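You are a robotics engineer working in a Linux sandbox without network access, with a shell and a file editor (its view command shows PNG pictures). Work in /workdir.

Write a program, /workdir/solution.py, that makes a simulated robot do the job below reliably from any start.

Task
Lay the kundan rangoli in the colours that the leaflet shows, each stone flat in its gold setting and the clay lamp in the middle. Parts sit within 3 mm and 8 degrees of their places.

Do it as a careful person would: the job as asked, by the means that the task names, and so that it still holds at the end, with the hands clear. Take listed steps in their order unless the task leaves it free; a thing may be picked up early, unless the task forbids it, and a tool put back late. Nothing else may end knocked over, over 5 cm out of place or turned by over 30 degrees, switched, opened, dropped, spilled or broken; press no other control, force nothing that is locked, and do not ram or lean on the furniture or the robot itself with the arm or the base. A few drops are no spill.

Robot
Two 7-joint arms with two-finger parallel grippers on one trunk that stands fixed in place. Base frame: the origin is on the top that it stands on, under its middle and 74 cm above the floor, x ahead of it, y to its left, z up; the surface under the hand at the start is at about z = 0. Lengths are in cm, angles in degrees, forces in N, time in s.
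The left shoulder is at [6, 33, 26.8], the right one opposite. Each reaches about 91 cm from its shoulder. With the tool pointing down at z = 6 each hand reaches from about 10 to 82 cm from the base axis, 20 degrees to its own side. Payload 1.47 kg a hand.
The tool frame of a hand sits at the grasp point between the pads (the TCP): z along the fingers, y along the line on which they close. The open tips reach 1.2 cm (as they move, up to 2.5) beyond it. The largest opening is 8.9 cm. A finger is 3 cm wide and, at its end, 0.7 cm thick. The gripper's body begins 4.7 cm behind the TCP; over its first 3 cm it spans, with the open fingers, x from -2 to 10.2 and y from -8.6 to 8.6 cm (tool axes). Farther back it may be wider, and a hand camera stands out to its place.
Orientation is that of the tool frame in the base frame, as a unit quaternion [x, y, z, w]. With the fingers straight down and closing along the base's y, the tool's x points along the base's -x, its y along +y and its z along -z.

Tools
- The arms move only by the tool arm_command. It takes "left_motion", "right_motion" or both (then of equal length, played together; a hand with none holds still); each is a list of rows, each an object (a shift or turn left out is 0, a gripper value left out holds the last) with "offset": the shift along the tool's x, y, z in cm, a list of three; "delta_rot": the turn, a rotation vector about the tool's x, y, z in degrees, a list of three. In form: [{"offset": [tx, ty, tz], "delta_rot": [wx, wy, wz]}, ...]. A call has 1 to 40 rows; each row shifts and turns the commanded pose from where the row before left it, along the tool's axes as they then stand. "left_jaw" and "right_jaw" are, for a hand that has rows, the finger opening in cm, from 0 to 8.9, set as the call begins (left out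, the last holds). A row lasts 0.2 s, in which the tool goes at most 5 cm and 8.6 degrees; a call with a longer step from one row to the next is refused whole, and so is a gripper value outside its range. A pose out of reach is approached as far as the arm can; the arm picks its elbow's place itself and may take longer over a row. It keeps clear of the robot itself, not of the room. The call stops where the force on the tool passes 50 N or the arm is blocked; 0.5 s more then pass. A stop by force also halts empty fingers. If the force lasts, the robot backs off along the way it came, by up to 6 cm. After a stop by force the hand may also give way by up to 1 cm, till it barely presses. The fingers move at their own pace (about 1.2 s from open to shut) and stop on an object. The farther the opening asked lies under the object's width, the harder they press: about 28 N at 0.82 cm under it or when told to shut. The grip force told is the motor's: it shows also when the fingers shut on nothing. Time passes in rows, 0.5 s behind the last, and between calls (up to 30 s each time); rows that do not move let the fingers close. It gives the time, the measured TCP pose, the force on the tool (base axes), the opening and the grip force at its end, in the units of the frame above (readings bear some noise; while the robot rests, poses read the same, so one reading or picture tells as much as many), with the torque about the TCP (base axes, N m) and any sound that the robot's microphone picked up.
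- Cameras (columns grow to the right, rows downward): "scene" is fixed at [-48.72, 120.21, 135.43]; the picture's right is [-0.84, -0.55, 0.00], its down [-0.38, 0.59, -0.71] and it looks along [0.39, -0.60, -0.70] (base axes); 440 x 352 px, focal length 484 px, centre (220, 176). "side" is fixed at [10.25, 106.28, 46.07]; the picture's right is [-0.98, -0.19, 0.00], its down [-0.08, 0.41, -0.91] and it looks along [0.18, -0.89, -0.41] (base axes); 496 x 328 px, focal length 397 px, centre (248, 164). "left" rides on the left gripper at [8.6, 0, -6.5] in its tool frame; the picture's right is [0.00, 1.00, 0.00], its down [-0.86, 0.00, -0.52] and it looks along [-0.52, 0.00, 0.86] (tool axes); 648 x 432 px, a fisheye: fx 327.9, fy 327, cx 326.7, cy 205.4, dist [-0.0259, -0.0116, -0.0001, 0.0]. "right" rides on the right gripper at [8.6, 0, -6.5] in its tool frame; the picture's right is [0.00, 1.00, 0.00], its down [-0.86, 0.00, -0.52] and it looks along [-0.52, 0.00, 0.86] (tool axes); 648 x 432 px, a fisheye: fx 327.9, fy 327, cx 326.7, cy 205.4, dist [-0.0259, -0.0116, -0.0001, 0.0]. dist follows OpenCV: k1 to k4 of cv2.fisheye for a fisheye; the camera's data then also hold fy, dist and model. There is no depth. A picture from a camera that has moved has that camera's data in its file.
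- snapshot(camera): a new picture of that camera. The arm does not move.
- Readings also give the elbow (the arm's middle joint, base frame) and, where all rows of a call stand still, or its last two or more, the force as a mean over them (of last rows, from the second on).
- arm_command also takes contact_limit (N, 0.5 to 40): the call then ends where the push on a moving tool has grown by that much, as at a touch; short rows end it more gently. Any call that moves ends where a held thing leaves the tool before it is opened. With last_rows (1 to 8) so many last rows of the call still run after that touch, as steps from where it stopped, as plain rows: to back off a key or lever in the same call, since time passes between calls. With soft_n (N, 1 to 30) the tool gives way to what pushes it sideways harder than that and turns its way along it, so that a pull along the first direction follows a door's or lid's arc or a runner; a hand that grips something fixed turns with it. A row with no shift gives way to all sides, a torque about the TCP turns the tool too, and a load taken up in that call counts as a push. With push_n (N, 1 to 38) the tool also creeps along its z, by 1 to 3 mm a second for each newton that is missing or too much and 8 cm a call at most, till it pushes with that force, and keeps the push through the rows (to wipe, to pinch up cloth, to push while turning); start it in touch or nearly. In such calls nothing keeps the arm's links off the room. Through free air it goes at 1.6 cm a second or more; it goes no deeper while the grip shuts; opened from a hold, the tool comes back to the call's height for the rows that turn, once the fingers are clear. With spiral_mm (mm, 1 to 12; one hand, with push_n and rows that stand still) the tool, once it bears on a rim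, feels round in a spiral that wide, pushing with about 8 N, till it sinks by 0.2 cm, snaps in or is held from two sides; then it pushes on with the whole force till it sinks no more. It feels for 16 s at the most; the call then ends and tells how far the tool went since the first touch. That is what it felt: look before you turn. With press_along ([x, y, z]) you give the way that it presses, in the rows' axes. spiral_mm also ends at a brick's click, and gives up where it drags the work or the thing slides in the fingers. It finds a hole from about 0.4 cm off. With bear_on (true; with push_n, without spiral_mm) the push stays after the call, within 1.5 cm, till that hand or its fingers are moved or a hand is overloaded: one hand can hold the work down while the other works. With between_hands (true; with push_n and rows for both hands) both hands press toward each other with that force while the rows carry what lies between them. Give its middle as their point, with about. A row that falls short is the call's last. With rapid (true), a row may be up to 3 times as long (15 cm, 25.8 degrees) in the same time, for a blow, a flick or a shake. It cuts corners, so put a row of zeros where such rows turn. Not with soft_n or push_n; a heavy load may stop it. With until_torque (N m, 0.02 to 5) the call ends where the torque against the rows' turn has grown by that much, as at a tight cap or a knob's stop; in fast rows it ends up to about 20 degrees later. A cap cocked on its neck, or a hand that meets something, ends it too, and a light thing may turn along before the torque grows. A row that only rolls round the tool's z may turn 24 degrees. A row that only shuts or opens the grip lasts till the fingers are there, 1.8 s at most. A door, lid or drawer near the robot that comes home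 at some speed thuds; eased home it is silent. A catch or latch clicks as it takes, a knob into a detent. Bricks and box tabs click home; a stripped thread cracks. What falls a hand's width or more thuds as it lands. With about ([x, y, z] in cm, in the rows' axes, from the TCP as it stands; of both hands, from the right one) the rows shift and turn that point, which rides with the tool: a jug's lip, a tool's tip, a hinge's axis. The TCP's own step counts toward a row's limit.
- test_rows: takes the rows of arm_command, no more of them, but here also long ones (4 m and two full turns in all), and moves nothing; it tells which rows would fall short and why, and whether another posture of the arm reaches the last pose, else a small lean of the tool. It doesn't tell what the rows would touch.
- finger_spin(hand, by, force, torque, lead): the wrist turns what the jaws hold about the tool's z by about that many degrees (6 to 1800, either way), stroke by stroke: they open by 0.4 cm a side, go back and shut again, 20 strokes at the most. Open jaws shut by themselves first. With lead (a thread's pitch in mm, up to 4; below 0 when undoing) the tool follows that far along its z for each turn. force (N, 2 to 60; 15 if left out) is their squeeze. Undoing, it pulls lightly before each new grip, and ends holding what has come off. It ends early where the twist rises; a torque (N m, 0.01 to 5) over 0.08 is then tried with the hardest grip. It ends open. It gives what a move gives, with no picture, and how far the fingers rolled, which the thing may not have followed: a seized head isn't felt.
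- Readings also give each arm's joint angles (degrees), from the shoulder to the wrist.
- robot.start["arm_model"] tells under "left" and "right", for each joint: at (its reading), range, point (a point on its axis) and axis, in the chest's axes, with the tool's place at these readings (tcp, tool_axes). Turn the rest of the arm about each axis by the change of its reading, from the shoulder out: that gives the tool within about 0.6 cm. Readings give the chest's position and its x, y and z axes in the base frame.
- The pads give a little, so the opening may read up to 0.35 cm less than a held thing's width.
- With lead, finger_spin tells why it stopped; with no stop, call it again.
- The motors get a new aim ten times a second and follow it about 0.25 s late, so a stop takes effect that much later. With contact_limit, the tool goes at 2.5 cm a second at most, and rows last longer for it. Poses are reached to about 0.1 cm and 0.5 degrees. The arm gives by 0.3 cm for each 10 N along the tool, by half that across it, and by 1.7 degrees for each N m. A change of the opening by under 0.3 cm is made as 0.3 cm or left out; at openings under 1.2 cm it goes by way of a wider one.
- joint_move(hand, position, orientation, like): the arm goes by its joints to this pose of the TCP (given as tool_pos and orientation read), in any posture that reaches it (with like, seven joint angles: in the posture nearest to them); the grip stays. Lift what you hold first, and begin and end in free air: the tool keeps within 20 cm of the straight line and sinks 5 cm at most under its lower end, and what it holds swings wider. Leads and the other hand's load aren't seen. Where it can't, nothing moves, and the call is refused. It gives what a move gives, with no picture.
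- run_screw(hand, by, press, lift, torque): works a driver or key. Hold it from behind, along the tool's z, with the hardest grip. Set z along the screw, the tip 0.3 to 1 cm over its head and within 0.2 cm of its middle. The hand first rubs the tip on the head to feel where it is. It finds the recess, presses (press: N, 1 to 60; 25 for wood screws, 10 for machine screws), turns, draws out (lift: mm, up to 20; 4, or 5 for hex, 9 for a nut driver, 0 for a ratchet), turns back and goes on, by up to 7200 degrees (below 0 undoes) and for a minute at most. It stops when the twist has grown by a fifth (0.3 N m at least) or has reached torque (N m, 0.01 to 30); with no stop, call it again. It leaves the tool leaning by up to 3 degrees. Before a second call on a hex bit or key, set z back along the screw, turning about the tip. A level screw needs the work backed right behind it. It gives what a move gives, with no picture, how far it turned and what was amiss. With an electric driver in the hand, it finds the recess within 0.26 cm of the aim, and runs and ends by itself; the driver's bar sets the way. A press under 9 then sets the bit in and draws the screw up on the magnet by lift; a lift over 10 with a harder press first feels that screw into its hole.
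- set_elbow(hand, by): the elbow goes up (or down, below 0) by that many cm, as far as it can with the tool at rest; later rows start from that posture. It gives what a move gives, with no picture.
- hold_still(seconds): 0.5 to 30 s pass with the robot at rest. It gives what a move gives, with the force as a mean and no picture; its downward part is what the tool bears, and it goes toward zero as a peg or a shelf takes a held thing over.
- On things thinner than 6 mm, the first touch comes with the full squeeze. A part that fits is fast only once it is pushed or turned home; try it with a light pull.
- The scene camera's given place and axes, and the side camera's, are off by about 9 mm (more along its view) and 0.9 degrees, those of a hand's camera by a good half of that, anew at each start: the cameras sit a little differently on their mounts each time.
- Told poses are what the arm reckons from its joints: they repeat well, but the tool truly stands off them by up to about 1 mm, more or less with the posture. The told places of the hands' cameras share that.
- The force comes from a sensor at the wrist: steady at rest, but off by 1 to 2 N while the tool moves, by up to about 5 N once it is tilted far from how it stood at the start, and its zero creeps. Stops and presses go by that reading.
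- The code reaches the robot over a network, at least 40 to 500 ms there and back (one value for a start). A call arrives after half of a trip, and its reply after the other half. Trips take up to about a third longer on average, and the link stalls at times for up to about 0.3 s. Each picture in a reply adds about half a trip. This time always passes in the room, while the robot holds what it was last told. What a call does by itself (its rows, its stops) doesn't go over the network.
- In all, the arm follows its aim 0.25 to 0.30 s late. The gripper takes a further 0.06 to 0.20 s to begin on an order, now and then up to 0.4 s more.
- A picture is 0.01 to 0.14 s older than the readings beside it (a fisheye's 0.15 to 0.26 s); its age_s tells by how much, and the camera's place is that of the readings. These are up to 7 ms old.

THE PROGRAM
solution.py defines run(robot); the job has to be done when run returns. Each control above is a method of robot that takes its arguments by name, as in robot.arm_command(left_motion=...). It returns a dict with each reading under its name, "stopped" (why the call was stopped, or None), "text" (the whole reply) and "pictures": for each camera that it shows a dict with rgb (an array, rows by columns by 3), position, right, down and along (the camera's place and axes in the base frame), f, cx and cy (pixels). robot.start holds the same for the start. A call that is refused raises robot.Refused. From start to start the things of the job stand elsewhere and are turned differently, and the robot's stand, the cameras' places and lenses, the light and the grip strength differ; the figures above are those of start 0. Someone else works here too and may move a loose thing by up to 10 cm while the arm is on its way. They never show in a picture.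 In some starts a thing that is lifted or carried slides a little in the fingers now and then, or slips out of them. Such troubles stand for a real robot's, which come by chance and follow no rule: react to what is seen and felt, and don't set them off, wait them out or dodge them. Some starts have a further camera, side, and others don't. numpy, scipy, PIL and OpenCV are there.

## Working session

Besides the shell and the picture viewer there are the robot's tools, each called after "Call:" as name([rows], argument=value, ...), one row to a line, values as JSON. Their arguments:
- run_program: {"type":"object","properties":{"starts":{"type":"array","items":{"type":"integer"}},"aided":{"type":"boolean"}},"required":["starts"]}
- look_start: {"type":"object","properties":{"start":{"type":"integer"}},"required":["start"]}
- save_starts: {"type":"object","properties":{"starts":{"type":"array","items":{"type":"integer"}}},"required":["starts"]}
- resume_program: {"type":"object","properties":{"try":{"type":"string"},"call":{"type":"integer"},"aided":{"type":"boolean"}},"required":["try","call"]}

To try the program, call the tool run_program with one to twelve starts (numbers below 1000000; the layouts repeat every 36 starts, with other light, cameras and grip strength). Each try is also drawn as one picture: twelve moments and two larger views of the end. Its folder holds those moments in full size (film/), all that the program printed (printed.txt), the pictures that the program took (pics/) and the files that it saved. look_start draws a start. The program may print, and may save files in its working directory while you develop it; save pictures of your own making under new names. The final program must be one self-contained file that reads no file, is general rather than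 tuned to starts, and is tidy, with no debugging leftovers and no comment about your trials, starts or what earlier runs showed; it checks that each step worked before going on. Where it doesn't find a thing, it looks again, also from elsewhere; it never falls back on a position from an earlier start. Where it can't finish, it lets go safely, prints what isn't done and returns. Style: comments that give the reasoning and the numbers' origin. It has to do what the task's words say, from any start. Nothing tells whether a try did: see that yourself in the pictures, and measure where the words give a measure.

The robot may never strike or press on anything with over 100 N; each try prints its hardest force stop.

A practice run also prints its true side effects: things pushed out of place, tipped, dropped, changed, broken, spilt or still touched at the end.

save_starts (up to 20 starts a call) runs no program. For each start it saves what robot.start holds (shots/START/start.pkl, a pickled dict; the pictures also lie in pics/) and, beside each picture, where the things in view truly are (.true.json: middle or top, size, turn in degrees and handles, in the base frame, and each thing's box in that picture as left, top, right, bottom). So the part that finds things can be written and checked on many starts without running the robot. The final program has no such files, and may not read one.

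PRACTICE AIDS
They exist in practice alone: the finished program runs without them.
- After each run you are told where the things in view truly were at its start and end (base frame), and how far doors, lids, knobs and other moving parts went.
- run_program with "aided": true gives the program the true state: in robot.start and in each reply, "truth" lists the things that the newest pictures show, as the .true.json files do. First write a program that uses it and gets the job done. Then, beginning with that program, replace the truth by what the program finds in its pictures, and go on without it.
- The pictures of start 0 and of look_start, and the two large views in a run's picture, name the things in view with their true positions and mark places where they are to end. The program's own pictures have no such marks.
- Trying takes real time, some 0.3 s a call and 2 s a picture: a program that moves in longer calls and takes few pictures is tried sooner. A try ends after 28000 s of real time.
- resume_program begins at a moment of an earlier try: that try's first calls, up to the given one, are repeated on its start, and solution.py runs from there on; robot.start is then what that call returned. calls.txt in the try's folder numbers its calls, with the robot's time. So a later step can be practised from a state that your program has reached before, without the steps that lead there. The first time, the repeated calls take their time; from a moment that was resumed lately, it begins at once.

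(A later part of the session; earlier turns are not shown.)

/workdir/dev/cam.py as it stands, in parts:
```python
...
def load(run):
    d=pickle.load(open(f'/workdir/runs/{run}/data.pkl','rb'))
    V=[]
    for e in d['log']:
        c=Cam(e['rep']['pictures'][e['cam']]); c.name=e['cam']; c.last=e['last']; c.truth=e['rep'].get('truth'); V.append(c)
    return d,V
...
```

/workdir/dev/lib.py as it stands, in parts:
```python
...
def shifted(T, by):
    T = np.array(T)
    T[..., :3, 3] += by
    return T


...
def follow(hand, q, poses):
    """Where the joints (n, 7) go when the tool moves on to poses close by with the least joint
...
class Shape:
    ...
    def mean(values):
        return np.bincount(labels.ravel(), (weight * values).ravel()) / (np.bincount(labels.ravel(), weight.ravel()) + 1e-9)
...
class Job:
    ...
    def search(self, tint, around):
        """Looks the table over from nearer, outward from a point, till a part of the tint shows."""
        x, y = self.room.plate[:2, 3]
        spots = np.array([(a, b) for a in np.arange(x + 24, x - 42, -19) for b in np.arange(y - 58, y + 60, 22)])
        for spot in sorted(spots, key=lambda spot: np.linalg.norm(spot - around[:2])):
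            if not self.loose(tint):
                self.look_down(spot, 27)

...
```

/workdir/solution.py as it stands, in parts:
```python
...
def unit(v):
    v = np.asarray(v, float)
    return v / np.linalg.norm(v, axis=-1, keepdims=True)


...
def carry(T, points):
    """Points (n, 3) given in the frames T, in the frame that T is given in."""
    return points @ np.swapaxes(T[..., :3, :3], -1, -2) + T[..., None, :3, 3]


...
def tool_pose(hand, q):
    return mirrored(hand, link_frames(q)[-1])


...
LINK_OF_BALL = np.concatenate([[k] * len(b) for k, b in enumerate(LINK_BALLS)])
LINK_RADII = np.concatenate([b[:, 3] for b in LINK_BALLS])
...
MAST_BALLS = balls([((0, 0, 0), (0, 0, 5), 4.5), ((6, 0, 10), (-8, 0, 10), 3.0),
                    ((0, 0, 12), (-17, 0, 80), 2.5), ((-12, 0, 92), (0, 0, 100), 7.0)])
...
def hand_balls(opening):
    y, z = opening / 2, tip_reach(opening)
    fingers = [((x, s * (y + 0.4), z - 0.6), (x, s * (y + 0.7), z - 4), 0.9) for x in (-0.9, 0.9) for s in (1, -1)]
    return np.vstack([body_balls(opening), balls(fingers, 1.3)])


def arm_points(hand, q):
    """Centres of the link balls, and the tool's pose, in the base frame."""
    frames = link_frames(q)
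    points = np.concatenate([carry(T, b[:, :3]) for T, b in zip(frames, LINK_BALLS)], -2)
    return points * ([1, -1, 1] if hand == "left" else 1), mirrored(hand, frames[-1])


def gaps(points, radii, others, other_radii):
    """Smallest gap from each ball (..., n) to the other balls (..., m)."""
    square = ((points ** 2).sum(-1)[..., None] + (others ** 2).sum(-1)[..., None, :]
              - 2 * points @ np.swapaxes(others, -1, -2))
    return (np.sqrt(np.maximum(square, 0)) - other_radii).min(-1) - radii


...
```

```bash
cd /workdir && cat src/p8_job*
```

```text
# ---------------------------------------------------------------------------------------------
# The job.
# ---------------------------------------------------------------------------------------------
HOVER = RIM_HEIGHT + 0.5  # a part's height over its setting while it is lined up


class Job:
    def __init__(self, robot):
        self.arms = Arms(robot)
        self.parts, self.settings = [], []
        self.hand = "left"   # the one that worked last
        self.held = None     # the part in that hand
        self.gripped = None  # its pose in the tool's frame
        self.doubts = []     # places to look at before the work goes on

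    @property
    def room(self):
        return self.arms.room

    # ----- Getting to know the place -----

    def prepare(self):
        arms, views = self.arms, []
        # Back and up, with the camera turned down: away from the leaflet, wherever that stands.
        arms.line("left", pointing_down([28, arms.tool("left")[1, 3], 34], 0, 15))
        for hand in HANDS:
            self.hand = hand
            views += self.calibrate_hand(hand)
            measure_room(views, self.room)
            if hand == "left":
                self.read_colours()
            views += self.survey(hand)
        measure_room(views, self.room)

    def calibrate_hand(self, hand):
        arms = self.arms
        for side in (0, 0, 15, -15, 30, -30):
            middle = self.room.plate[:3, 3] + [0, side, 0]
            first = arms.look(hand) if not arms.parked else arms.look_at(hand, middle, eyes_round(middle, 8, 29, (150, 180, 210)), 15)
            plate = find_plate(first) if first else None
            if plate is None:
                arms.park(other_than(hand))
                continue
            if hand == "left":
                arms.room = Room(plate)
            middle = np.append(plate[:2, 3], PLATE_TOP)
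            arms.lens[hand].grey = mat_colour(first, plate)
            views = [View(first.picture, first.lens)]
            for out, up, directions in ((16, 17, (170, 190)), (8, 16, (90, 110)), (3, 15, range(0, 360, 30)),
                                        (8, 16, (250, 270)), (8, 21, (330, 0, 30))):
                views.append(arms.look_at(hand, middle, eyes_round(middle, out, up, directions), 15))
            views = [view for view in views if view]
            plate = calibrate(views, plate) if len(views) > 3 else None
            if plate is not None:
                self.room.plate = plate
                return views
        raise Setback(f"the {hand} camera does not find the plate")

    def read_colours(self):
        for out, up in ((19, 17), (14, 20), (24, 20)):
            target = on_leaflet(self.room.leaflet_foot, np.zeros(2)) - [0.5, 0, 0]
            view = self.arms.look_at(self.hand, target, eyes_round(target, out, up, (150, 165, 180)), 20)
            reading = view and read_leaflet(view, self.room.leaflet_foot)
            if reading:
                self.room.leaflet_foot, tints = reading
                self.settings = [Setting(shape, radius, direction, tints.get((shape, direction), "clay"))
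                                 for shape, radius, directions in STEPS for direction in directions]
                return
        raise Setback("the leaflet cannot be read")

    def survey(self, hand):
        """Views of one arm's half of the table: by the plate and by the arm's own column."""
        (x, y), side = self.room.plate[:2, 3], 1 if hand == "left" else -1
        spots = [(x + 6, y + side * 20), (x + 6, y + side * 46), (12, side * 52), (12, side * 14)]
        views = [self.look_down(spot, 34, [hand]) for spot in spots]
        return [view for view in views if view]

    def look_down(self, spot, height, hands=None):
        target = np.array([spot[0], max(spot[1], self.room.right_wall + 8), 0])
        for hand in hands or self.hands_for(target):
            view = self.arms.look_at(hand, target, np.vstack([eyes_round(target, out, height) for out in (5, 10)]), 15)
            if view:
                self.hand = hand
                self.note(view)
                return view
        return None

    def hands_for(self, place):
        """Both hands, first the one on whose side a place is; in the middle, the one at work."""
        return sorted(HANDS, key=lambda hand: place[1] * (-1 if hand == "left" else 1) - 12 * (hand == self.hand))

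    # ----- Keeping track of the parts -----

    def note(self, view):
        """Brings the list of parts up to date with what a view shows."""
        for tint, place, distance in sightings(view, self.room):
            if self.hidden(view, place):
                continue
            known = [part for part in self.parts if np.linalg.norm(part.place - place)
                     < (2.8 if part.tint == tint or part.shape is LAMP else 0)]
            if not known:
                self.parts.append(Part(tint, place, distance))
                continue
            part = min(known, key=lambda part: np.linalg.norm(part.place - place))
            if part.tint == tint and not part.setting:
                part.sightings += 1
                if distance < part.seen_from or (distance < 28 and np.linalg.norm(part.place - place) > 1.6):
                    part.place, part.seen_from, part.pose = place, distance, None
        self.parts = [part for part in self.parts if part.setting or not self.gone(part, view)]

    def hidden(self, view, place):
        """Whether the line of sight to a place passes by the held part."""
        return self.held and unit(place - view.eye) @ unit(
            centre_of(self.held.shape, view.tool @ self.gripped) - view.eye) > np.cos(np.radians(18))

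    def gone(self, part, view):
        """Whether a view from close by shows nothing of the part's tint where it was."""
        pixels = view.project(part.place + np.pad(np.vstack([regular(9, 0.4), regular(12, 0.9)]), ((0, 0), (0, 1))))
        if np.linalg.norm(part.place - view.eye) > 32 or not view.holds(pixels, 20).all() or pixels[:, 1].max() > 230:
            return False  # from that row down, the fingers may hide it
        return (likeness(view.sample(pixels[None]), part.tint).max() < 0.5 and not self.hidden(view, part.place)
                and self.room.in_sight(view.eye, part.place))

    def loose(self, tint):
        return [part for part in self.parts if part.tint == tint and not part.setting]

    def others(self, part):
        return [other for other in self.parts if other is not part]

    def free_settings(self, tint):
        taken = [part.setting for part in self.parts]
        return [setting for setting in self.settings if setting.tint == tint and setting not in taken]

    def search(self, tint, around):
        """Looks the table over from nearer, outward from a point, till a part of the tint shows."""
        x, y = self.room.plate[:2, 3]
        spots = np.array([(a, b) for a in np.arange(x + 24, x - 42, -19) for b in np.arange(y - 58, y + 60, 22)])
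        for spot in sorted(spots, key=lambda spot: np.linalg.norm(spot - around[:2])):
            if not self.loose(tint):
                self.look_down(spot, 27)

    def examine(self, part):
        """Measures a part's pose, and its neighbours', from two or more close views."""
        views = []
        for hand in self.hands_for(part.place):
            for _ in range(4):
                eyes = np.vstack([eyes_round(part.place, 10.5, 15.5), eyes_round(part.place, 12, 21)])
                for view in views:
                    eyes = eyes[unit(eyes - part.place) @ unit(view.eye - part.place) < np.cos(np.radians(42))]
                view = self.arms.look_at(hand, part.place, eyes[:12] if len(eyes) > 17 else eyes)
                view = view or self.arms.look_at(hand, part.place, eyes)
                if view is None:
                    break
                self.hand = hand
                views.append(view)
                self.note(view)
                if part not in self.parts:
                    raise Setback(f"the {part} is no longer where it was")
                if len(views) > 1 and self.measure(part, views[-3:]):
                    for other in self.parts:
                        if other.pose is None and np.linalg.norm(other.place - part.place) < 8:
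                            self.measure(other, views[-3:])
                    return views[-3:]
        self.parts.remove(part)
        raise Setback(f"what was taken for a {part} does not fit one")

    def measure(self, part, views):
        pose, flat, score = lying_pose(views, part.tint, part.place, self.room)
        if score > 0.55:
            part.lies_at(pose, flat)
        return score > 0.55

    def refit(self, part, views):
        """Refines a lying part's pose with one more view; it must still be where it was."""
        pose, _ = fit_outline(views, part.tint, part.pose, resting(self.room, part.shape, part.flat), (5, 3, 2.5))
        check, score = fit_outline(views[-1:], part.tint, pose, resting(self.room, part.shape, part.flat), (4, 2.5))
        if score < 0.45 or np.linalg.norm(centre_of(part.shape, check) - part.place) > 0.4:
            part.pose = None
            raise Setback(f"the {part} is not where it was measured")
        part.lies_at(pose, part.flat)

    # ----- Taking a part -----

    def plan_grasp(self, part, to_setting):
        """(hand, grasp, posture over it, whether the part can go straight into a setting)."""
        for straight in (True, False) if part.flat and to_setting else (False,):
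            grasps = grasps_of(part, self.room, self.others(part), straight)
            if not straight:
                grasps = [grasp._replace(cost=grasp.cost + righting(part.shape, in_hand(part, grasp))[1])
                          for grasp in grasps]
                grasps = sorted((grasp for grasp in grasps if grasp.cost < 500), key=lambda grasp: grasp.cost)
            # One grasp for each turn of the tool is enough; the others differ by millimetres.
            grasps = list({grasp.tool[:3, :3].round(2).tobytes(): grasp for grasp in grasps[::-1]}.values())
            if straight:
                grasps = [grasp for grasp in grasps if len(self.placings(part, in_hand(part, grasp))[0])]
            plans = []
            for rank, hand in enumerate(self.hands_for(part.place)):
                if not plans or plans[0][0] > 90:
                    plan = self.reach_grasp(hand, part, list(grasps), straight)
                    plans += [(plan[0] + 20 * rank, hand, *plan[1:], straight)] if plan else []
            if plans:
                return min(plans, key=lambda plan: plan[0])[1:]
        raise Setback(f"no free grasp on the {part}")

    def reach_grasp(self, hand, part, grasps, straight):
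        while grasps:
            space = self.arms.space(hand, max(grasp.opening for grasp in grasps))
            chains = from_above(space, np.array([grasp.tool for grasp in grasps]), np.array([grasp.above for grasp in grasps]))
            costs = np.array([grasp.cost for grasp in grasps]) + self.arms.rng.random(len(grasps)) * 15 * part.setbacks
            best = self.arms.posture_for(hand, chains, costs, space)
            if best is None:
                return None
            grasp = grasps.pop(best[1])
            if not straight or self.plan_placing(hand, part, in_hand(part, grasp), best[2]):
                return best[0], grasp, best[2]
        return None

    def take(self, part, views, hand, grasp, posture):
        arms, shape = self.arms, part.shape
        on_part = inverse(part.pose) @ grasp.tool
        views = views if hand == self.hand else []
        self.hand = hand
        arms.travel(hand, posture)
        views.append(arms.look(hand))
        try:
            self.refit(part, views)
        finally:
            self.note(views[-1])
        goal = part.pose @ on_part
        if hand_room(goal[None], [grasp.opening], self.room, self.others(part))[1] < 0:
            raise Setback("something has come to lie in the fingers' way")
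        if arms.space(hand, grasp.opening).of_arm(follow(hand, arms.joints(hand), goal)[0]) < -1.0:
            raise Setback("the arm's posture leaves no room to go down")
        # Sideways first, so that the fingers come down in line with the part.
        start = views[-1].tool
        over = shifted(goal, grasp.above * ((start[:3, 3] - goal[:3, 3]) @ grasp.above - 0.5))
        stopped = arms.command(hand, rows_between(start, over, 0.3) + rows_between(over, goal, 0.45),
                               grasp.opening, contact_limit=6)
        views.append(arms.look(hand))
        if stopped or np.linalg.norm(views[-1].tool[:3, 3] - goal[:3, 3]) > 0.3:
            part.pose = None
            raise Setback(f"the fingers did not get down to the {part}")
        self.refit(part, views)
        self.parts.remove(part)
        self.hold(part, squared_up(shape, grasp.flat, inverse(views[-1].tool) @ part.pose))
        # 0.9 cm under the part's width gives the full squeeze, and shows if it is lost.
        arms.rise(hand, shape.width - 0.9)
        self.check_hold()

    def hold(self, part, gripped=None):
        self.held, self.gripped = part, gripped
        self.arms.load[self.hand] = part and load_of(part.shape, gripped)

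    def check_hold(self):
        """The pads give by up to 0.35 cm; empty, they close by 0.9 cm."""
        part = self.held
        if self.arms.opening(self.hand) < part.shape.width - 0.65:
            self.hold(None)
            self.doubts += [part.place, self.arms.tool(self.hand)[:3, 3]]
            raise Setback(f"the {part} is not in the fingers")

    def look_at_held(self):
        """A view, and the held part's pose in the tool's frame as that view has it."""
        view = self.arms.look(self.hand)
        self.check_hold()
        held = held_pose(view, self.held.tint, self.gripped)
        if held is None:
            raise Setback(f"the {self.held} has moved in the fingers")
        return view, held

    # ----- Putting a part down -----

    def placings(self, part, held):
        """Tool poses that put the held part into a free setting with room for the fingers: the
        poses, their costs, and for each the setting and the part's pose on the plate."""
        others = self.others(part)
        options = [(setting, pose) for setting in self.free_settings(part.tint) for pose in setting.poses(np.eye(4))
                   if all(other.setting or other.distance(carry(self.room.plate @ pose, part.shape.corners)).min() > 0
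                          for other in others)]
        tools = self.room.plate @ np.reshape([pose for _, pose in options], (-1, 4, 4)) @ inverse(held)
        ground, parts = hand_room(tools, [part.shape.width + 0.7], self.room, others)
        good = np.flatnonzero((ground > -0.05) & (parts > 0.3))
        return tools[good], 20 * np.maximum(1.2 - parts[good], 0), [options[k] for k in good]

    def plan_placing(self, hand, part, held, start=None):
        tools, costs, options = self.placings(part, held)
        space = self.arms.space(hand, part.shape.width, load_of(part.shape, held))
        best = self.arms.posture_for(hand, from_above(space, tools), costs, space, start)
        return best and (best[2], *options[best[1]])

    def lay(self):
        """Carries the held part to a free setting, lines it up there and lowers it in."""
        arms, hand, part = self.arms, self.hand, self.held
        plan = self.plan_placing(hand, part, self.gripped)
        if not plan:
            raise Setback("no setting can be reached with this grasp")
        posture, setting, on_plate = plan
        arms.travel(hand, posture)
        for _ in range(4):
            view, held = self.look_at_held()
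            plate = self.plate_in(view)
            goal = plate @ on_plate @ inverse(held)
            hover = shifted(goal, HOVER * UP)
            if np.linalg.norm(view.tool[:3, 3] - hover[:3, 3]) < 0.3:
                break
            if arms.line(hand, hover, view.tool, stride=0.45, contact_limit=4):
                self.doubts.append(goal[:3, 3])
                raise Setback("something is in the way over the setting")
        else:
            raise Setback(f"the {part} does not come to stand over its setting")
        arms.command(hand, rows_between(view.tool, hover, 0.3) + rows_between(hover, shifted(goal, -0.3 * UP), 0.1),
                     contact_limit=3)
        self.check_hold()
        if arms.tool(hand)[2, 3] - goal[2, 3] > 0.6 * RIM_HEIGHT:
            raise Setback(f"the {part} stands on the rim")
        self.let_go(self.room.plate @ on_plate, True)
        part.setting = setting
        view = arms.look(hand)
        self.note(view)
        if not self.looks_seated(part, view, self.plate_in(view)):
            self.check_seat(part)

    def plate_in(self, view):
        plate = plate_in_view(view, self.room.plate)
        if plate is None:
            self.plate_lost = True
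            raise Setback("the plate's dots are not where they were")
        return plate

    def let_go(self, pose, flat):
        """Opens a little, rises, and lists the part as lying at the pose."""
        part = self.held
        self.hold(None)
        part.lies_at(pose, flat)
        self.parts.append(part)
        self.arms.rise(self.hand, self.arms.opening(self.hand) + 1.0)

    def put_aside(self):
        """Puts the held part down on a free spot of the mat, as upright as the wrist allows."""
        arms, hand, part, held = self.arms, self.hand, self.held, self.gripped
        x0, x1, y0, y1 = self.room.mat
        pitch, _ = righting(part.shape, held)
        for _ in range(4):
            self.check_hold()
            spots = np.array([(x, y, MAT_TOP) for x in np.arange(x0 + 4.5, x1 - 4.4, 2.2) for y in np.arange(y0 + 4.5, y1 - 4.4, 2.0)])
            free = np.min([np.linalg.norm(spots - self.room.plate[:3, 3], axis=1) - PLATE_RADIUS,
                           *[other.distance(spots + UP) for other in self.parts]], 0)
            costs = 12 * np.maximum(6 - free, 0) + 0.3 * np.linalg.norm(spots - arms.tool(hand)[:3, 3], axis=1) + 0.2 * np.abs(spots[:, 1])
            costs[free < part.shape.radius + 0.7] = np.inf
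            order = np.argsort(costs)[:min(40, np.isfinite(costs).sum())]
            turns = pointing_down(np.zeros(3), np.arange(0, 360, 30), pitch)
            corners = carry(turns @ held, part.shape.corners)
            foot = np.concatenate([corners[..., :2].mean(1), corners[..., 2:].min(1)], 1)
            tools = frame(turns[:, :3, :3], spots[order, None] - foot).reshape(-1, 4, 4)
            costs = np.repeat(costs[order], len(turns))
            good = hand_room(tools, [part.shape.width + 1.0], self.room, self.parts)[1] > 0.8
            space = arms.space(hand)
            best = arms.posture_for(hand, from_above(space, tools[good]), costs[good], space)
            if best is None:
                pitch /= 2
                continue
            goal = tools[good][best[1]]
            arms.travel(hand, best[2])
            self.check_hold()
            self.note(arms.look(hand))
            body = carry(goal @ held, part.shape.corners)
            if all(other.distance(body).min() > 0.4 for other in self.parts):
                break
        else:
            raise Setback("no free spot on the mat")
        self.set_down(goal)

    def set_down(self, goal):
        """The part may have slid by a centimetre, so the last two are felt."""
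        arms, hand, part = self.arms, self.hand, self.held
        near = shifted(goal, 2 * UP)
        arms.command(hand, rows_between(arms.tool(hand), near, 0.5) + rows_between(near, shifted(goal, -0.5 * UP), 0.16),
                     contact_limit=3)
        self.check_hold()
        self.let_go(arms.tool(hand) @ self.gripped, False)
        part.pose, part.seen_from = None, 40.0

    # ----- Checking what is laid -----

    def looks_seated(self, part, view, plate):
        """Whether a view shows a laid part's outline within 2 mm of its setting, level on the plate."""
        seat = plate @ inverse(self.room.plate) @ part.pose

        def level(T):
            return (inverse(seat) @ T)[2, [0, 1, 3]] / [0.005, 0.005, 0.01]
        pose, score = fit_outline([view], part.tint, seat, level, (4, 2.5))
        return score > 0.5 and np.linalg.norm(pose[:3, 3] - seat[:3, 3]) < 0.2

    def check_seat(self, part):
        """Measures a laid part closely; unless it lies flat in its setting, it counts as loose."""
        setting, part.setting, part.pose = part.setting, None, None
        plate = self.plate_in(self.examine(part)[-1])
        seat = plate @ setting.on_plate
        off = part.pose[:3, 3] - seat[:3, 3]
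        # On a rim it would lean by 7 degrees or stand 4 mm high.
        if np.linalg.norm(off[:2]) > 0.25 or off[2] > RIM_HEIGHT / 2 or not part.flat:
            raise Setback(f"the {part} is not flat in its setting")
        part.setting = setting

    def inspect(self):
        """Looks at all that is laid from two sides, and closer at what either view leaves in doubt."""
        middle, doubtful = self.room.plate[:3, 3], []
        hand = self.hands_for(middle)[0]
        for directions in ((105, 120, 135), (225, 240, 255)):
            view = self.arms.look_at(hand, middle, eyes_round(middle, 8, 24, directions), 12)
            if view:
                self.hand = hand
                self.note(view)
                plate = self.plate_in(view)
                doubtful += [part for part in self.parts if part.setting and not self.looks_seated(part, view, plate)]
        for part in dict.fromkeys(doubtful):
            self.attempt(self.check_seat, part)

    # ----- The steps -----

    def handle(self, part, to_setting):
        views = self.examine(part)
        hand, grasp, posture, straight = self.plan_grasp(part, to_setting)
        self.take(part, views, hand, grasp, posture)
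        if straight:
            self.lay()
        else:
            self.put_aside()

    def attempt(self, step, *arguments):
        """Does a step and tells whether it worked. If not, what is still held goes onto the mat,
        and where a part may have fallen is looked at."""
        try:
            step(*arguments)
            return True
        except Setback as setback:
            print("Setback:", setback)
        for _ in range(4):
            try:
                if self.held:
                    self.put_aside()
                self.arms.rise(self.hand)
                while self.doubts:
                    self.look_down(self.doubts.pop(), 25)
                return False
            except Setback as setback:
                print("Setback:", setback)
        if self.held:
            raise Setback(f"the {self.held} cannot be put down")
        return False

    def do_step(self, shape):
        tints = [tint for tint in SHAPE_OF if SHAPE_OF[tint] is shape]
        for _ in range(10 + 5 * sum(setting.shape is shape for setting in self.settings)):
            wanted = [tint for tint in tints if self.free_settings(tint)]
            if not wanted:
                return
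            here = self.arms.tool(self.hand)[:3, 3]
            # What has come to lie on the plate is in the way, and is taken first.
            strays = [part for part in self.parts if not part.setting and part.setbacks < 3
                      and self.room.level_at(part.place) == PLATE_TOP]
            part = min(strays or [part for tint in wanted for part in self.loose(tint)], default=None,
                       key=lambda part: 60 * part.setbacks + 30 * (part.sightings < 2) + np.linalg.norm(part.place - here)
                       + 40 * (self.hands_for(part.place)[0] != self.hand))
            if part is None:
                if self.attempt(self.search, wanted[0], here) and not self.loose(wanted[0]):
                    tints.remove(wanted[0])
            elif not self.attempt(self.handle, part, part.tint in wanted):
                part.setbacks += 1

    def missing(self):
        return [setting for tint in SHAPE_OF for setting in self.free_settings(tint)]

    def work(self):
        self.prepare()
        for _ in range(3):
            for shape, _, _ in STEPS:
                self.do_step(shape)
            if self.attempt(self.inspect) and not self.missing():
                return


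def run(robot):
    job = Job(robot)
    try:
        job.work()
        for hand in (job.hand, other_than(job.hand)):
            job.arms.park(hand)
    except Setback as setback:
        print("Not done:", setback)
    for setting in job.missing():
        print(f"Not done: the {setting.tint} {setting.shape.name} at {setting.direction} degrees")
```

```bash
cd /workdir && cat dev/j2.py; cat dev/probe2.py; ls runs; ls runs/009_start7
```

```text
from dv import *
import re,collections
out,moves=pickle.load(open('/workdir/runs/009_start7/probe.pkl','rb'))
print(collections.Counter(re.sub(r'[-\d.]+','#',o[4])[:230] for o in out).most_common(6))
print([o[4] for o in out if 'short' in o[4]][0][:700])
G=hand_balls(4.2)
def pairs(q):
    pts,tool=arm_points('right',q); g=carry(tool,G[:,:3])
    def L(k): return pts[LINK_OF_BALL==k],LINK_RADII[LINK_OF_BALL==k]
    d={}
    for a in (4,5,6):
        for b in range(0,a-2): d[a,b]=gaps(*L(a),*L(b)).min()
    for b in range(5): d['g',b]=gaps(g,G[:,3],*L(b)).min()
    d['mast']=gaps(g,G[:,3],MAST_BALLS[:,:3],MAST_BALLS[:,3]).min()
    return d
rows=[]
for q,T,d,n,txt in out:
    m=re.search(r'row (\d+)[^(]*\((?:row \d+: )?([^;)]*)',txt)
    k=int(m.group(1)) if m else n+1
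    qq=q; hist=[]
    for i in range(1,min(k,n)+1):
        qq=follow('right',qq,shifted(T,d*.4*i))[0]; hist.append(qq)
    if m: rows.append((m.group(2),hist[-1],pairs(hist[-1]),k))
for why,q,p,k in rows[::4]:
    key=sorted(p,key=p.get)[:3]; print(why[:32],k,q.round(),[(x,round(float(p[x]),1)) for x in key])

import time,pickle
class Bot:
    def __init__(s,robot,room):
        s.r=robot; s.last=robot.start; s.log=[]; s.room=room; s.rng=np.random.default_rng(0); s.cmd={h:s.pose(h) for h in HANDS}
    def pose(s,h): return frame(Rotation.from_quat(s.last[h+'_orientation']).as_matrix(),s.last[h+'_tool_pos'])
    def q(s,h): return np.array(s.last[h+'_joint angles'])
    def space(s,h): return Space(s.room,h,s.q('left' if h=='right' else 'right'),s.last[h+'_grip_width'])
    def note(s,rep):
        s.last=rep
        for l in rep['text'].split('\n'):
            if 'leant' in l or 'stopped' in l: print('   !!',l)
    def travel(s,h,T):
        sp=s.space(h); Q,_=postures(h,T[None],4); c=sp.of_arm(Q); ok=c>0
        if not ok.any(): print('no posture',T[:3,3],c.max() if len(c) else None); return False
        Q=Q[ok]; q=Q[np.argmin(awkwardness(Q)+0.2*effort(s.q(h),Q)+3*np.maximum(3-c[ok],0))]
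        return s.travel_q(h,q)
    def travel_q(s,h,q):
        t=time.time(); path=s.space(h).route(s.q(h),q,s.rng)
        if path is None: print('no route'); return False
        for p in path:
            T=tool_pose(h,p); c0=s.last['clock']; dq=np.abs(p-s.q(h)).max()
            try: s.note(s.r.joint_move(hand=h,position=T[:3,3].tolist(),orientation=Rotation.from_matrix(T[:3,:3]).as_quat().tolist(),like=p.tolist()))
            except s.r.Refused as e: print('refused',e,np.round(p)); return False
            s.cmd[h]=T
            print('jm',h,np.round(T[:3,3],1),len(path),'dq %.0f'%dq,'dt %.1f'%(s.last['clock']-c0),'qerr %.1f'%np.abs(s.q(h)-p).max(),'perr',np.round(s.pose(h)[:3,3]-T[:3,3],2),'%.2f'%angle_of(inverse(T)@s.pose(h)),'real %.1f'%(time.time()-t))
        return True
    def rows(s,A,B,step=4.0,ang=8.0):
        rv=Rotation.from_matrix(A[:3,:3].T@B[:3,:3]).as_rotvec(degrees=True); d=B[:3,3]-A[:3,3]
        n=int(max(1,np.ceil(np.linalg.norm(d)/step),np.ceil(np.linalg.norm(rv)/ang))); out=[];R=A[:3,:3]
        for i in range(n):
            out.append({'offset':(R.T@d/n).tolist(),'delta_rot':(rv/n).tolist()}); R=R@Rotation.from_rotvec(rv/n,degrees=True).as_matrix()
        return out
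    def line(s,h,T,jaw=None,step=4.0,still=0,**kw):
        if jaw is not None: kw[h+'_jaw']=jaw
        s.note(s.r.arm_command(**{h+'_motion':s.rows(s.cmd[h],T,step)+[{'offset':[0,0,0]}]*still},**kw))
        s.cmd[h]=T if s.last['stopped'] is None else s.pose(h)
        print('line',h,np.round(T[:3,3],2),'perr',np.round(s.pose(h)[:3,3]-T[:3,3],2),'%.2f'%angle_of(inverse(T)@s.pose(h)),s.last[h+'_grip_width'],s.last[h+'_wrist_force'],s.last['stopped'])
    def snap(s,c,tag='',wait=0.5):
        if wait: s.note(s.r.hold_still(seconds=wait))
        rep=s.r.snapshot(camera=c)
        s.log.append({'cam':c,'tag':tag,'rep':dict(rep),'last':{k:v for k,v in s.last.items() if k!='pictures'}})
    def save(s): pickle.dump({'start':s.r.start,'log':s.log},open('data.pkl','wb'))
def aimed(target,dist,yaw,pitch,off=0):
    T=pointing_down([0,0,0],yaw,pitch); a=np.radians(31.2+off)
    return shifted(T,np.array(target)-T[:3,:3]@(np.array([8.6,0,-6.5])+dist*np.array([-np.sin(a),0,np.cos(a)])))
003_start7
004_start0
005_start0
006_start0
007_start0
008_start0
008_start7
009_start7
calls.txt
film
film.png
pics
printed.txt
probe.pkl
solution.py
```

```bash
cd /workdir/dev && tail -50 ../runs/009_start7/solution.py; cat > j3.py <<'E'
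from dv import *
out,moves=pickle.load(open('/workdir/runs/009_start7/probe.pkl','rb'))
G=hand_balls(8.9)
def pairs(q):
    pts,tool=arm_points('right',q); g=carry(tool,G[:,:3])
    def L(k): return pts[LINK_OF_BALL==k],LINK_RADII[LINK_OF_BALL==k]
    d={}
    for a in (4,5,6):
        for b in range(0,a-2): d[a,b]=gaps(*L(a),*L(b)).min()
    for b in range(5): d['g',b]=gaps(g,G[:,3],*L(b)).min()
    d['mast']=gaps(g,G[:,3],MAST_BALLS[:,:3],MAST_BALLS[:,3]).min()
    return d
print(len(moves))
for h,q0,like,res in moves:
    q0=np.array(q0);like=np.array(like)
    qs=np.linspace(q0,like,30); T=tool_pose(h,qs)[:,:3,3]
    a,b=T[0],T[-1]; u=unit(b-a); off=np.linalg.norm((T-a)-np.clip((T-a)@u,0,np.linalg.norm(b-a))[:,None]*u,axis=1).max(); sink=min(a[2],b[2])-T[:,2].min()
    p=pairs(like); key=min(p,key=p.get)
    dev=None if res is None else np.abs(np.array(res)-like).max()
    if res is None or dev>7: print('REF' if res is None else 'dev %3.0f'%dev,q0.round(),like.round(),'off %.0f sink %.0f'%(off,sink),key,'%.1f'%p[key], '' if res is None else np.array(res).round())
E
python3 j3.py | cut -c1-220 | head -90
```

```text
    def work(self):
        self.prepare()
        for _ in range(3):
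            for shape, _, _ in STEPS:
                self.do_step(shape)
            if self.attempt(self.inspect) and not self.missing():
                return


def run(robot):
    job = Job(robot)
    try:
        job.work()
        for hand in (job.hand, other_than(job.hand)):
            job.arms.park(hand)
    except Setback as setback:
        print("Not done:", setback)
    for setting in job.missing():
        print(f"Not done: the {setting.tint} {setting.shape.name} at {setting.direction} degrees")

def run(robot):
    import pickle
    a=Arms(robot); a.room=Room(frame(p=[34.5,7,1.86])); rng=np.random.default_rng(1); out=[]; moves=[]
    class W:
        Refused=robot.Refused
        def __getattr__(s,k): return getattr(robot,k)
        def joint_move(s,**kw):
            q0=a.joints(kw['hand'])
            try: r=robot.joint_move(**kw)
            except robot.Refused: moves.append((kw['hand'],q0,np.array(kw['like']),None)); raise
            moves.append((kw['hand'],q0,np.array(kw['like']),np.array(r[kw['hand']+'_joint angles']))); return r
    a.robot=W()
    a.park('left'); h='right'
    a.command(h,[STILL]*6,4.2)
    n=0
    while n<70:
        b=np.radians(rng.uniform(-110,110)); r=rng.uniform(10,20)
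        p=np.array([6+r*np.cos(b),-33+r*np.sin(b),rng.uniform(10.5,13)])
        T=pointing_down(p,rng.uniform(0,360),rng.choice([0,0,-16,16,-30]))
        best=a.posture_for(h,T[None,None],np.zeros(1),a.space(h))
        if best is None: continue
        try: a.travel(h,best[2])
        except Setback as e: print(e); continue
        n+=1; T=a.tool(h); q=a.joints(h); inward=unit(np.append([6,-33]-p[:2],0))
        for k in range(5):
            d=unit(-UP*rng.uniform(0,1)+turn('z',rng.uniform(-60,60))@inward*rng.uniform(0,1)) if k else -UP
            rows=[{'offset':(T[:3,:3].T@d*.4).tolist()}]*(20 if k==0 else 30)
            rep=robot.test_rows(right_motion=rows)
            out.append((q,T,d,len(rows),rep['text']))
    pickle.dump((out,moves),open('probe.pkl','wb'))
200
REF [ -56.  -21.   47.  153. -157.  -44.  -10.] [ -50.  -32.   18.  166. -167.  -46.   46.] off 1 sink 0 ('g', 1) -0.4 
REF [ -53.  -26.   32.  160. -162.  -45.   18.] [ -50.  -32.   18.  166. -167.  -46.   46.] off 0 sink 0 ('g', 1) -0.4 
REF [ -52.  -29.   25.  163. -164.  -45.   32.] [ -50.  -32.   18.  166. -167.  -46.   46.] off 0 sink 0 ('g', 1) -0.4 
REF [ -52.  -29.   25.  163. -164.  -45.   32.] [ -51.  -31.   22.  164. -165.  -46.   39.] off 0 sink 0 ('g', 1) 1.0 
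REF [ -90.  -31.   28.  160. -162.  -49.  -64.] [ 125.  -26.  -53.  157.  160.  -58. -154.] off 53 sink 0 ('g', 1) 3.5 
REF [ 156.  -42.  -12.  162.  140.  -42. -120.] [ 143.  -40.  -27.  165.  159.  -53. -138.] off 2 sink 0 ('g', 1) 1.3 
REF [ 149.  -41.  -19.  164.  150.  -48. -129.] [ 143.  -40.  -27.  165.  159.  -53. -138.] off 0 sink 0 ('g', 1) 1.3 
REF [ 146.  -41.  -23.  164.  154.  -50. -134.] [ 143.  -40.  -27.  165.  159.  -53. -138.] off 0 sink 0 ('g', 1) 1.3 
REF [ 146.  -41.  -23.  164.  154.  -50. -134.] [ 145.  -40.  -25.  165.  156.  -52. -136.] off 0 sink 0 ('g', 1) 2.2 
REF [-22. -34. -36. 165. 154. -47. -64.] [-55. -50. -28. 171. 161. -43. -18.] off 0 sink 0 ('g', 0) 1.2 
REF [-22. -34. -36. 165. 154. -47. -64.] [-39. -42. -32. 168. 157. -45. -41.] off 0 sink 0 ('g', 1) 0.1 
REF [-22. -34. -36. 165. 154. -47. -64.] [-30. -38. -34. 166. 155. -46. -52.] off 0 sink 0 ('g', 1) -0.3 
REF [-22. -34. -36. 165. 154. -47. -64.] [-26. -36. -35. 166. 155. -46. -58.] off 0 sink 0 ('g', 1) 0.0 
REF [-33. -23. -14. 155. 150. -35.  59.] [-50. -30.   2. 169. 157. -42. 102.] off 0 sink 0 ('g', 1) 2.3 
REF [-41. -26.  -5. 162. 153. -38.  81.] [-50. -30.   2. 169. 157. -42. 102.] off 0 sink 0 ('g', 1) 2.3 
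REF [-46. -28.  -2. 166. 155. -40.  91.] [-50. -30.   2. 169. 157. -42. 102.] off 0 sink 0 ('g', 1) 2.3 
REF [-48. -29.   0. 168. 156. -41.  96.] [-50. -30.   2. 169. 157. -42. 102.] off 0 sink 0 ('g', 1) 2.3 
REF [-29. -38.  -1. 166.  -9.  67. 157.] [ 98. -38. -25. 166. 161. -52. -18.] off 31 sink 0 ('g', 1) 1.4 
REF [ 34. -38. -12. 166.  78.   8.  68.] [ 98. -38. -25. 166. 161. -52. -18.] off 5 sink 0 ('g', 1) 1.4 
REF [ 65. -38. -18. 166. 120. -22.  25.] [ 98. -38. -25. 166. 161. -52. -18.] off 2 sink 0 ('g', 1) 1.4 
REF [ 81. -38. -20. 166. 141. -36.   3.] [ 98. -38. -25. 166. 161. -52. -18.] off 1 sink 0 ('g', 1) 1.4 
REF [-12. -28. -22. 166. 142. -45. 109.] [ 19. -31. -33. 159. 158. -49.  54.] off 1 sink 0 ('g', 1) 0.7 
REF [  4. -29. -28. 162. 150. -47.  82.] [ 19. -31. -33. 159. 158. -49.  54.] off 0 sink 0 ('g', 1) 0.7 
REF [  4. -29. -28. 162. 150. -47.  82.] [ 12. -30. -30. 161. 154. -48.  68.] off 0 sink 0 ('g', 1) 1.7 
REF [  7. -29. -28. 161. 153. -48.  74.] [ 12. -30. -30. 161. 154. -48.  68.] off 0 sink 0 ('g', 1) 1.7 
REF [ 25. -24. -47. 151. 157. -48. -34.] [ -6. -57. -64. 164. 154. -48. -66.] off 2 sink 0 ('g', 1) -0.2 
REF [ 10. -41. -56. 158. 154. -48. -48.] [ -6. -57. -64. 164. 154. -48. -66.] off 0 sink 0 ('g', 1) -0.2 
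REF [  3. -50. -60. 162. 153. -48. -55.] [ -6. -57. -64. 164. 154. -48. -66.] off 0 sink 0 ('g', 1) -0.2 
REF [  3. -50. -60. 162. 153. -48. -55.] [ -1. -53. -62. 163. 153. -48. -60.] off 0 sink 0 ('g', 1) 0.4 
REF [118. -42. -28. 138. 164. -89. -31.] [ 128.  -40.  -54.  165.  146.  -64. -154.] off 2 sink 0 ('g', 0) 0.7 
REF [121. -40. -40. 151. 156. -76. -94.] [ 128.  -40.  -54.  165.  146.  -64. -154.] off 1 sink 0 ('g', 0) 0.7 
REF [ 124.  -39.  -47.  158.  152.  -69. -126.] [ 128.  -40.  -54.  165.  146.  -64. -154.] off 0 sink 0 ('g', 0) 0.7 
REF [ 125.  -39.  -50.  161.  149.  -66. -141.] [ 128.  -40.  -54.  165.  146.  -64. -154.] off 0 sink 0 ('g', 0) 0.7 
REF [  -9.  -49.   -2.  164. -163.  -47.   50.] [  81.  -48.   11.  170. -163.  -43.  158.] off 5 sink 0 (6, 1) 0.8 
REF [  -9.  -49.   -2.  164. -163.  -47.   50.] [  36.  -48.    5.  167. -163.  -45.  104.] off 1 sink 0 ('g', 1) 0.8 
REF [  10.  -49.    3.  166. -161.  -47.   73.] [  36.  -48.    5.  167. -163.  -45.  104.] off 0 sink 0 ('g', 1) 0.8 
REF [  10.  -49.    3.  166. -161.  -47.   73.] [  23.  -49.    4.  166. -162.  -46.   88.] off 0 sink 0 ('g', 1) 0.9 
REF [  10.  -49.    3.  166. -161.  -47.   73.] [  3. -31.   8. 160. 122. -85. -81.] off 44 sink 0 ('g', 4) 6.0 
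REF [ 86. -39. -22. 136. 164. -84. -15.] [ 96. -29. -64. 152. 159. -58.  46.] off 2 sink 0 ('g', 1) 0.8 
REF [ 88. -32. -42. 144. 163. -70.  13.] [ 96. -29. -64. 152. 159. -58.  46.] off 0 sink 0 ('g', 1) 0.8 
REF [ 88. -32. -42. 144. 163. -70.  13.] [ 92. -31. -53. 148. 161. -64.  30.] off 0 sink 0 ('g', 1) 1.1 
REF [ 88. -32. -42. 144. 163. -70.  13.] [ 90. -31. -48. 146. 162. -67.  21.] off 0 sink 0 ('g', 1) 1.7 
REF [ -38.  -24.   39.  155. -159.  -46.  124.] [-63. -75. -32. 129.  51. -87.  11.] off 55 sink 0 ('g', 4) 6.2 
dev  40 [-45. -49.   1. 142. -55. -64.  65.] [-63. -75. -32. 129.  51. -87.  11.] off 23 sink 0 ('g', 4) 6.2 [-104.  -53.  -32.  135.   62.  -55.   38.]
REF [  66.  -24.  -12.  174.   44.  -21. -102.] [  13.   -5.   -5.  159. -161.  -54. -162.] off 14 sink 0 ('g', 1) 0.4 
REF [  38.  -15.   -7.  167.  -58.  -38. -133.] [  13.   -5.   -5.  159. -161.  -54. -162.] off 5 sink 0 ('g', 1) 0.4 
REF [  27.  -10.   -8.  163. -109.  -46. -148.] [  13.   -5.   -5.  159. -161.  -54. -162.] off 1 sink 0 ('g', 1) 0.4 
REF [  23.   -8.  -10.  161. -135.  -49. -155.] [  13.   -5.   -5.  159. -161.  -54. -162.] off 0 sink 0 ('g', 1) 0.4 
REF [-16. -68.  13. 152. 147. -76. 155.] [-66. -36. -23. 167. 162. -48. 166.] off 4 sink 0 ('g', 1) 2.0 
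REF [-43. -52.  -4. 160. 156. -62. 159.] [-66. -36. -23. 167. 162. -48. 166.] off 1 sink 0 ('g', 1) 2.0 
REF [-56. -44. -13. 164. 160. -54. 162.] [-66. -36. -23. 167. 162. -48. 166.] off 0 sink 0 ('g', 1) 2.0 
REF [-60. -40. -18. 166. 160. -51. 165.] [-66. -36. -23. 167. 162. -48. 166.] off 0 sink 0 ('g', 1) 2.0 
```

```bash
cd /workdir/dev && cat > j4.py <<'E'
from dv import *
import re
out,moves=pickle.load(open('/workdir/runs/009_start7/probe.pkl','rb'))
def pairs(q,G):
    pts,tool=arm_points('right',q); g=carry(tool,G[:,:3])
    def L(k): return pts[LINK_OF_BALL==k],LINK_RADII[LINK_OF_BALL==k]
    d={}
    for a in (4,5,6):
        for b in range(0,a-2): d[a,b]=gaps(*L(a),*L(b)).min()
    for b in range(5): d['g',b]=gaps(g,G[:,3],*L(b)).min()
    return d
ok=[np.array(m[3]) for m in moves if m[3] is not None]
bad=[np.array(m[2]) for m in moves if m[3] is None and np.abs(np.array(m[1])-m[2]).max()<25]
okr=[];badr=[]
for q,T,d,n,txt in out:
    m=re.search(r'row (\d+)[^(]*\((?:row \d+: )?([^;)]*)',txt)
    k=int(m.group(1)) if m else n+1
    qq=q; hist=[]
    for i in range(1,min(k,n)+1):
        qq=follow('right',qq,shifted(T,d*.4*i))[0]; hist.append(qq)
    if m and 'itself' in txt or (m and 'clear' in txt): badr.append(hist[-1]); okr+=hist[:-2:3]
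    elif m: print(txt[:150]) if len(badr)<3 else 0
    else: okr+=hist[::3]
print(len(ok),len(bad),len(okr),len(badr))
for op in (4.2,8.9):
    G=hand_balls(op)
    for name,O,B in (('jm',ok,bad),('rows',okr,badr)):
        PO=[pairs(q,G) for q in O]; PB=[pairs(q,G) for q in B]
        print(op,name,'ok pct 0,2,10',{k:np.percentile([p[k] for p in PO],[0,2,10]).round(1).tolist() for k in PO[0] if min(p[k] for p in PO)<4})
        for mg0,mg1,ml in ((.7,.7,.5),(2,1.5,1),(2.5,2,1),(2.5,2.5,1.5),(3,2.5,1.5),(3.3,3,2)):
            f=lambda p:min(p['g',0]-mg0,p['g',1]-mg1,*[p['g',b]-.7 for b in (2,3,4)],*[v-ml for k,v in p.items() if k[0]!='g'])>0
            print('   ',mg0,mg1,ml,'ok kept %.2f'%np.mean([f(p) for p in PO]),'bad kept %.2f'%np.mean([f(p) for p in PB]))
E
python3 j4.py | cut -c1-320 | head -60
```

```text
149 25 1976 213
4.2 jm ok pct 0,2,10 {(5, 1): [2.0, 3.7, 7.7], (5, 2): [2.3, 5.8, 6.7], (6, 1): [2.4, 2.9, 4.1], (6, 2): [1.9, 2.8, 6.4], ('g', 0): [1.7, 2.1, 3.4], ('g', 1): [0.8, 1.4, 2.6], ('g', 2): [1.0, 1.3, 5.3]}
    0.7 0.7 0.5 ok kept 1.00 bad kept 1.00
    2 1.5 1 ok kept 0.96 bad kept 0.48
    2.5 2 1 ok kept 0.92 bad kept 0.16
    2.5 2.5 1.5 ok kept 0.89 bad kept 0.00
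    3 2.5 1.5 ok kept 0.89 bad kept 0.00
    3.3 3 2 ok kept 0.80 bad kept 0.00
4.2 rows ok pct 0,2,10 {(5, 1): [-1.0, 3.1, 5.8], (5, 2): [-0.5, 3.0, 4.6], (6, 0): [3.4, 5.9, 7.8], (6, 1): [-1.5, 0.8, 3.2], (6, 2): [-3.5, -0.6, 3.8], ('g', 0): [1.0, 1.8, 2.6], ('g', 1): [-1.1, 1.0, 2.2], ('g', 2): [-2.4, -0.1, 4.3]}
    0.7 0.7 0.5 ok kept 0.95 bad kept 0.86
    2 1.5 1 ok kept 0.90 bad kept 0.34
    2.5 2 1 ok kept 0.83 bad kept 0.10
    2.5 2.5 1.5 ok kept 0.80 bad kept 0.08
    3 2.5 1.5 ok kept 0.75 bad kept 0.04
    3.3 3 2 ok kept 0.67 bad kept 0.01
8.9 jm ok pct 0,2,10 {(5, 1): [2.0, 3.7, 7.7], (5, 2): [2.3, 5.8, 6.7], (6, 1): [2.4, 2.9, 4.1], (6, 2): [1.9, 2.8, 6.4], ('g', 0): [0.9, 1.7, 3.2], ('g', 1): [0.6, 1.1, 2.2], ('g', 2): [1.0, 1.3, 5.3]}
    0.7 0.7 0.5 ok kept 0.99 bad kept 0.72
    2 1.5 1 ok kept 0.95 bad kept 0.40
    2.5 2 1 ok kept 0.90 bad kept 0.16
    2.5 2.5 1.5 ok kept 0.83 bad kept 0.00
    3 2.5 1.5 ok kept 0.83 bad kept 0.00
    3.3 3 2 ok kept 0.75 bad kept 0.00
8.9 rows ok pct 0,2,10 {(5, 1): [-1.0, 3.1, 5.8], (5, 2): [-0.5, 3.0, 4.6], (6, 0): [3.4, 5.9, 7.8], (6, 1): [-1.5, 0.8, 3.2], (6, 2): [-3.5, -0.6, 3.8], ('g', 0): [0.1, 0.8, 2.1], ('g', 1): [-1.1, 0.7, 1.9], ('g', 2): [-2.4, -0.1, 4.3]}
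    0.7 0.7 0.5 ok kept 0.93 bad kept 0.72
    2 1.5 1 ok kept 0.85 bad kept 0.20
    2.5 2 1 ok kept 0.76 bad kept 0.08
    2.5 2.5 1.5 ok kept 0.72 bad kept 0.06
    3 2.5 1.5 ok kept 0.68 bad kept 0.03
    3.3 3 2 ok kept 0.61 bad kept 0.00
```

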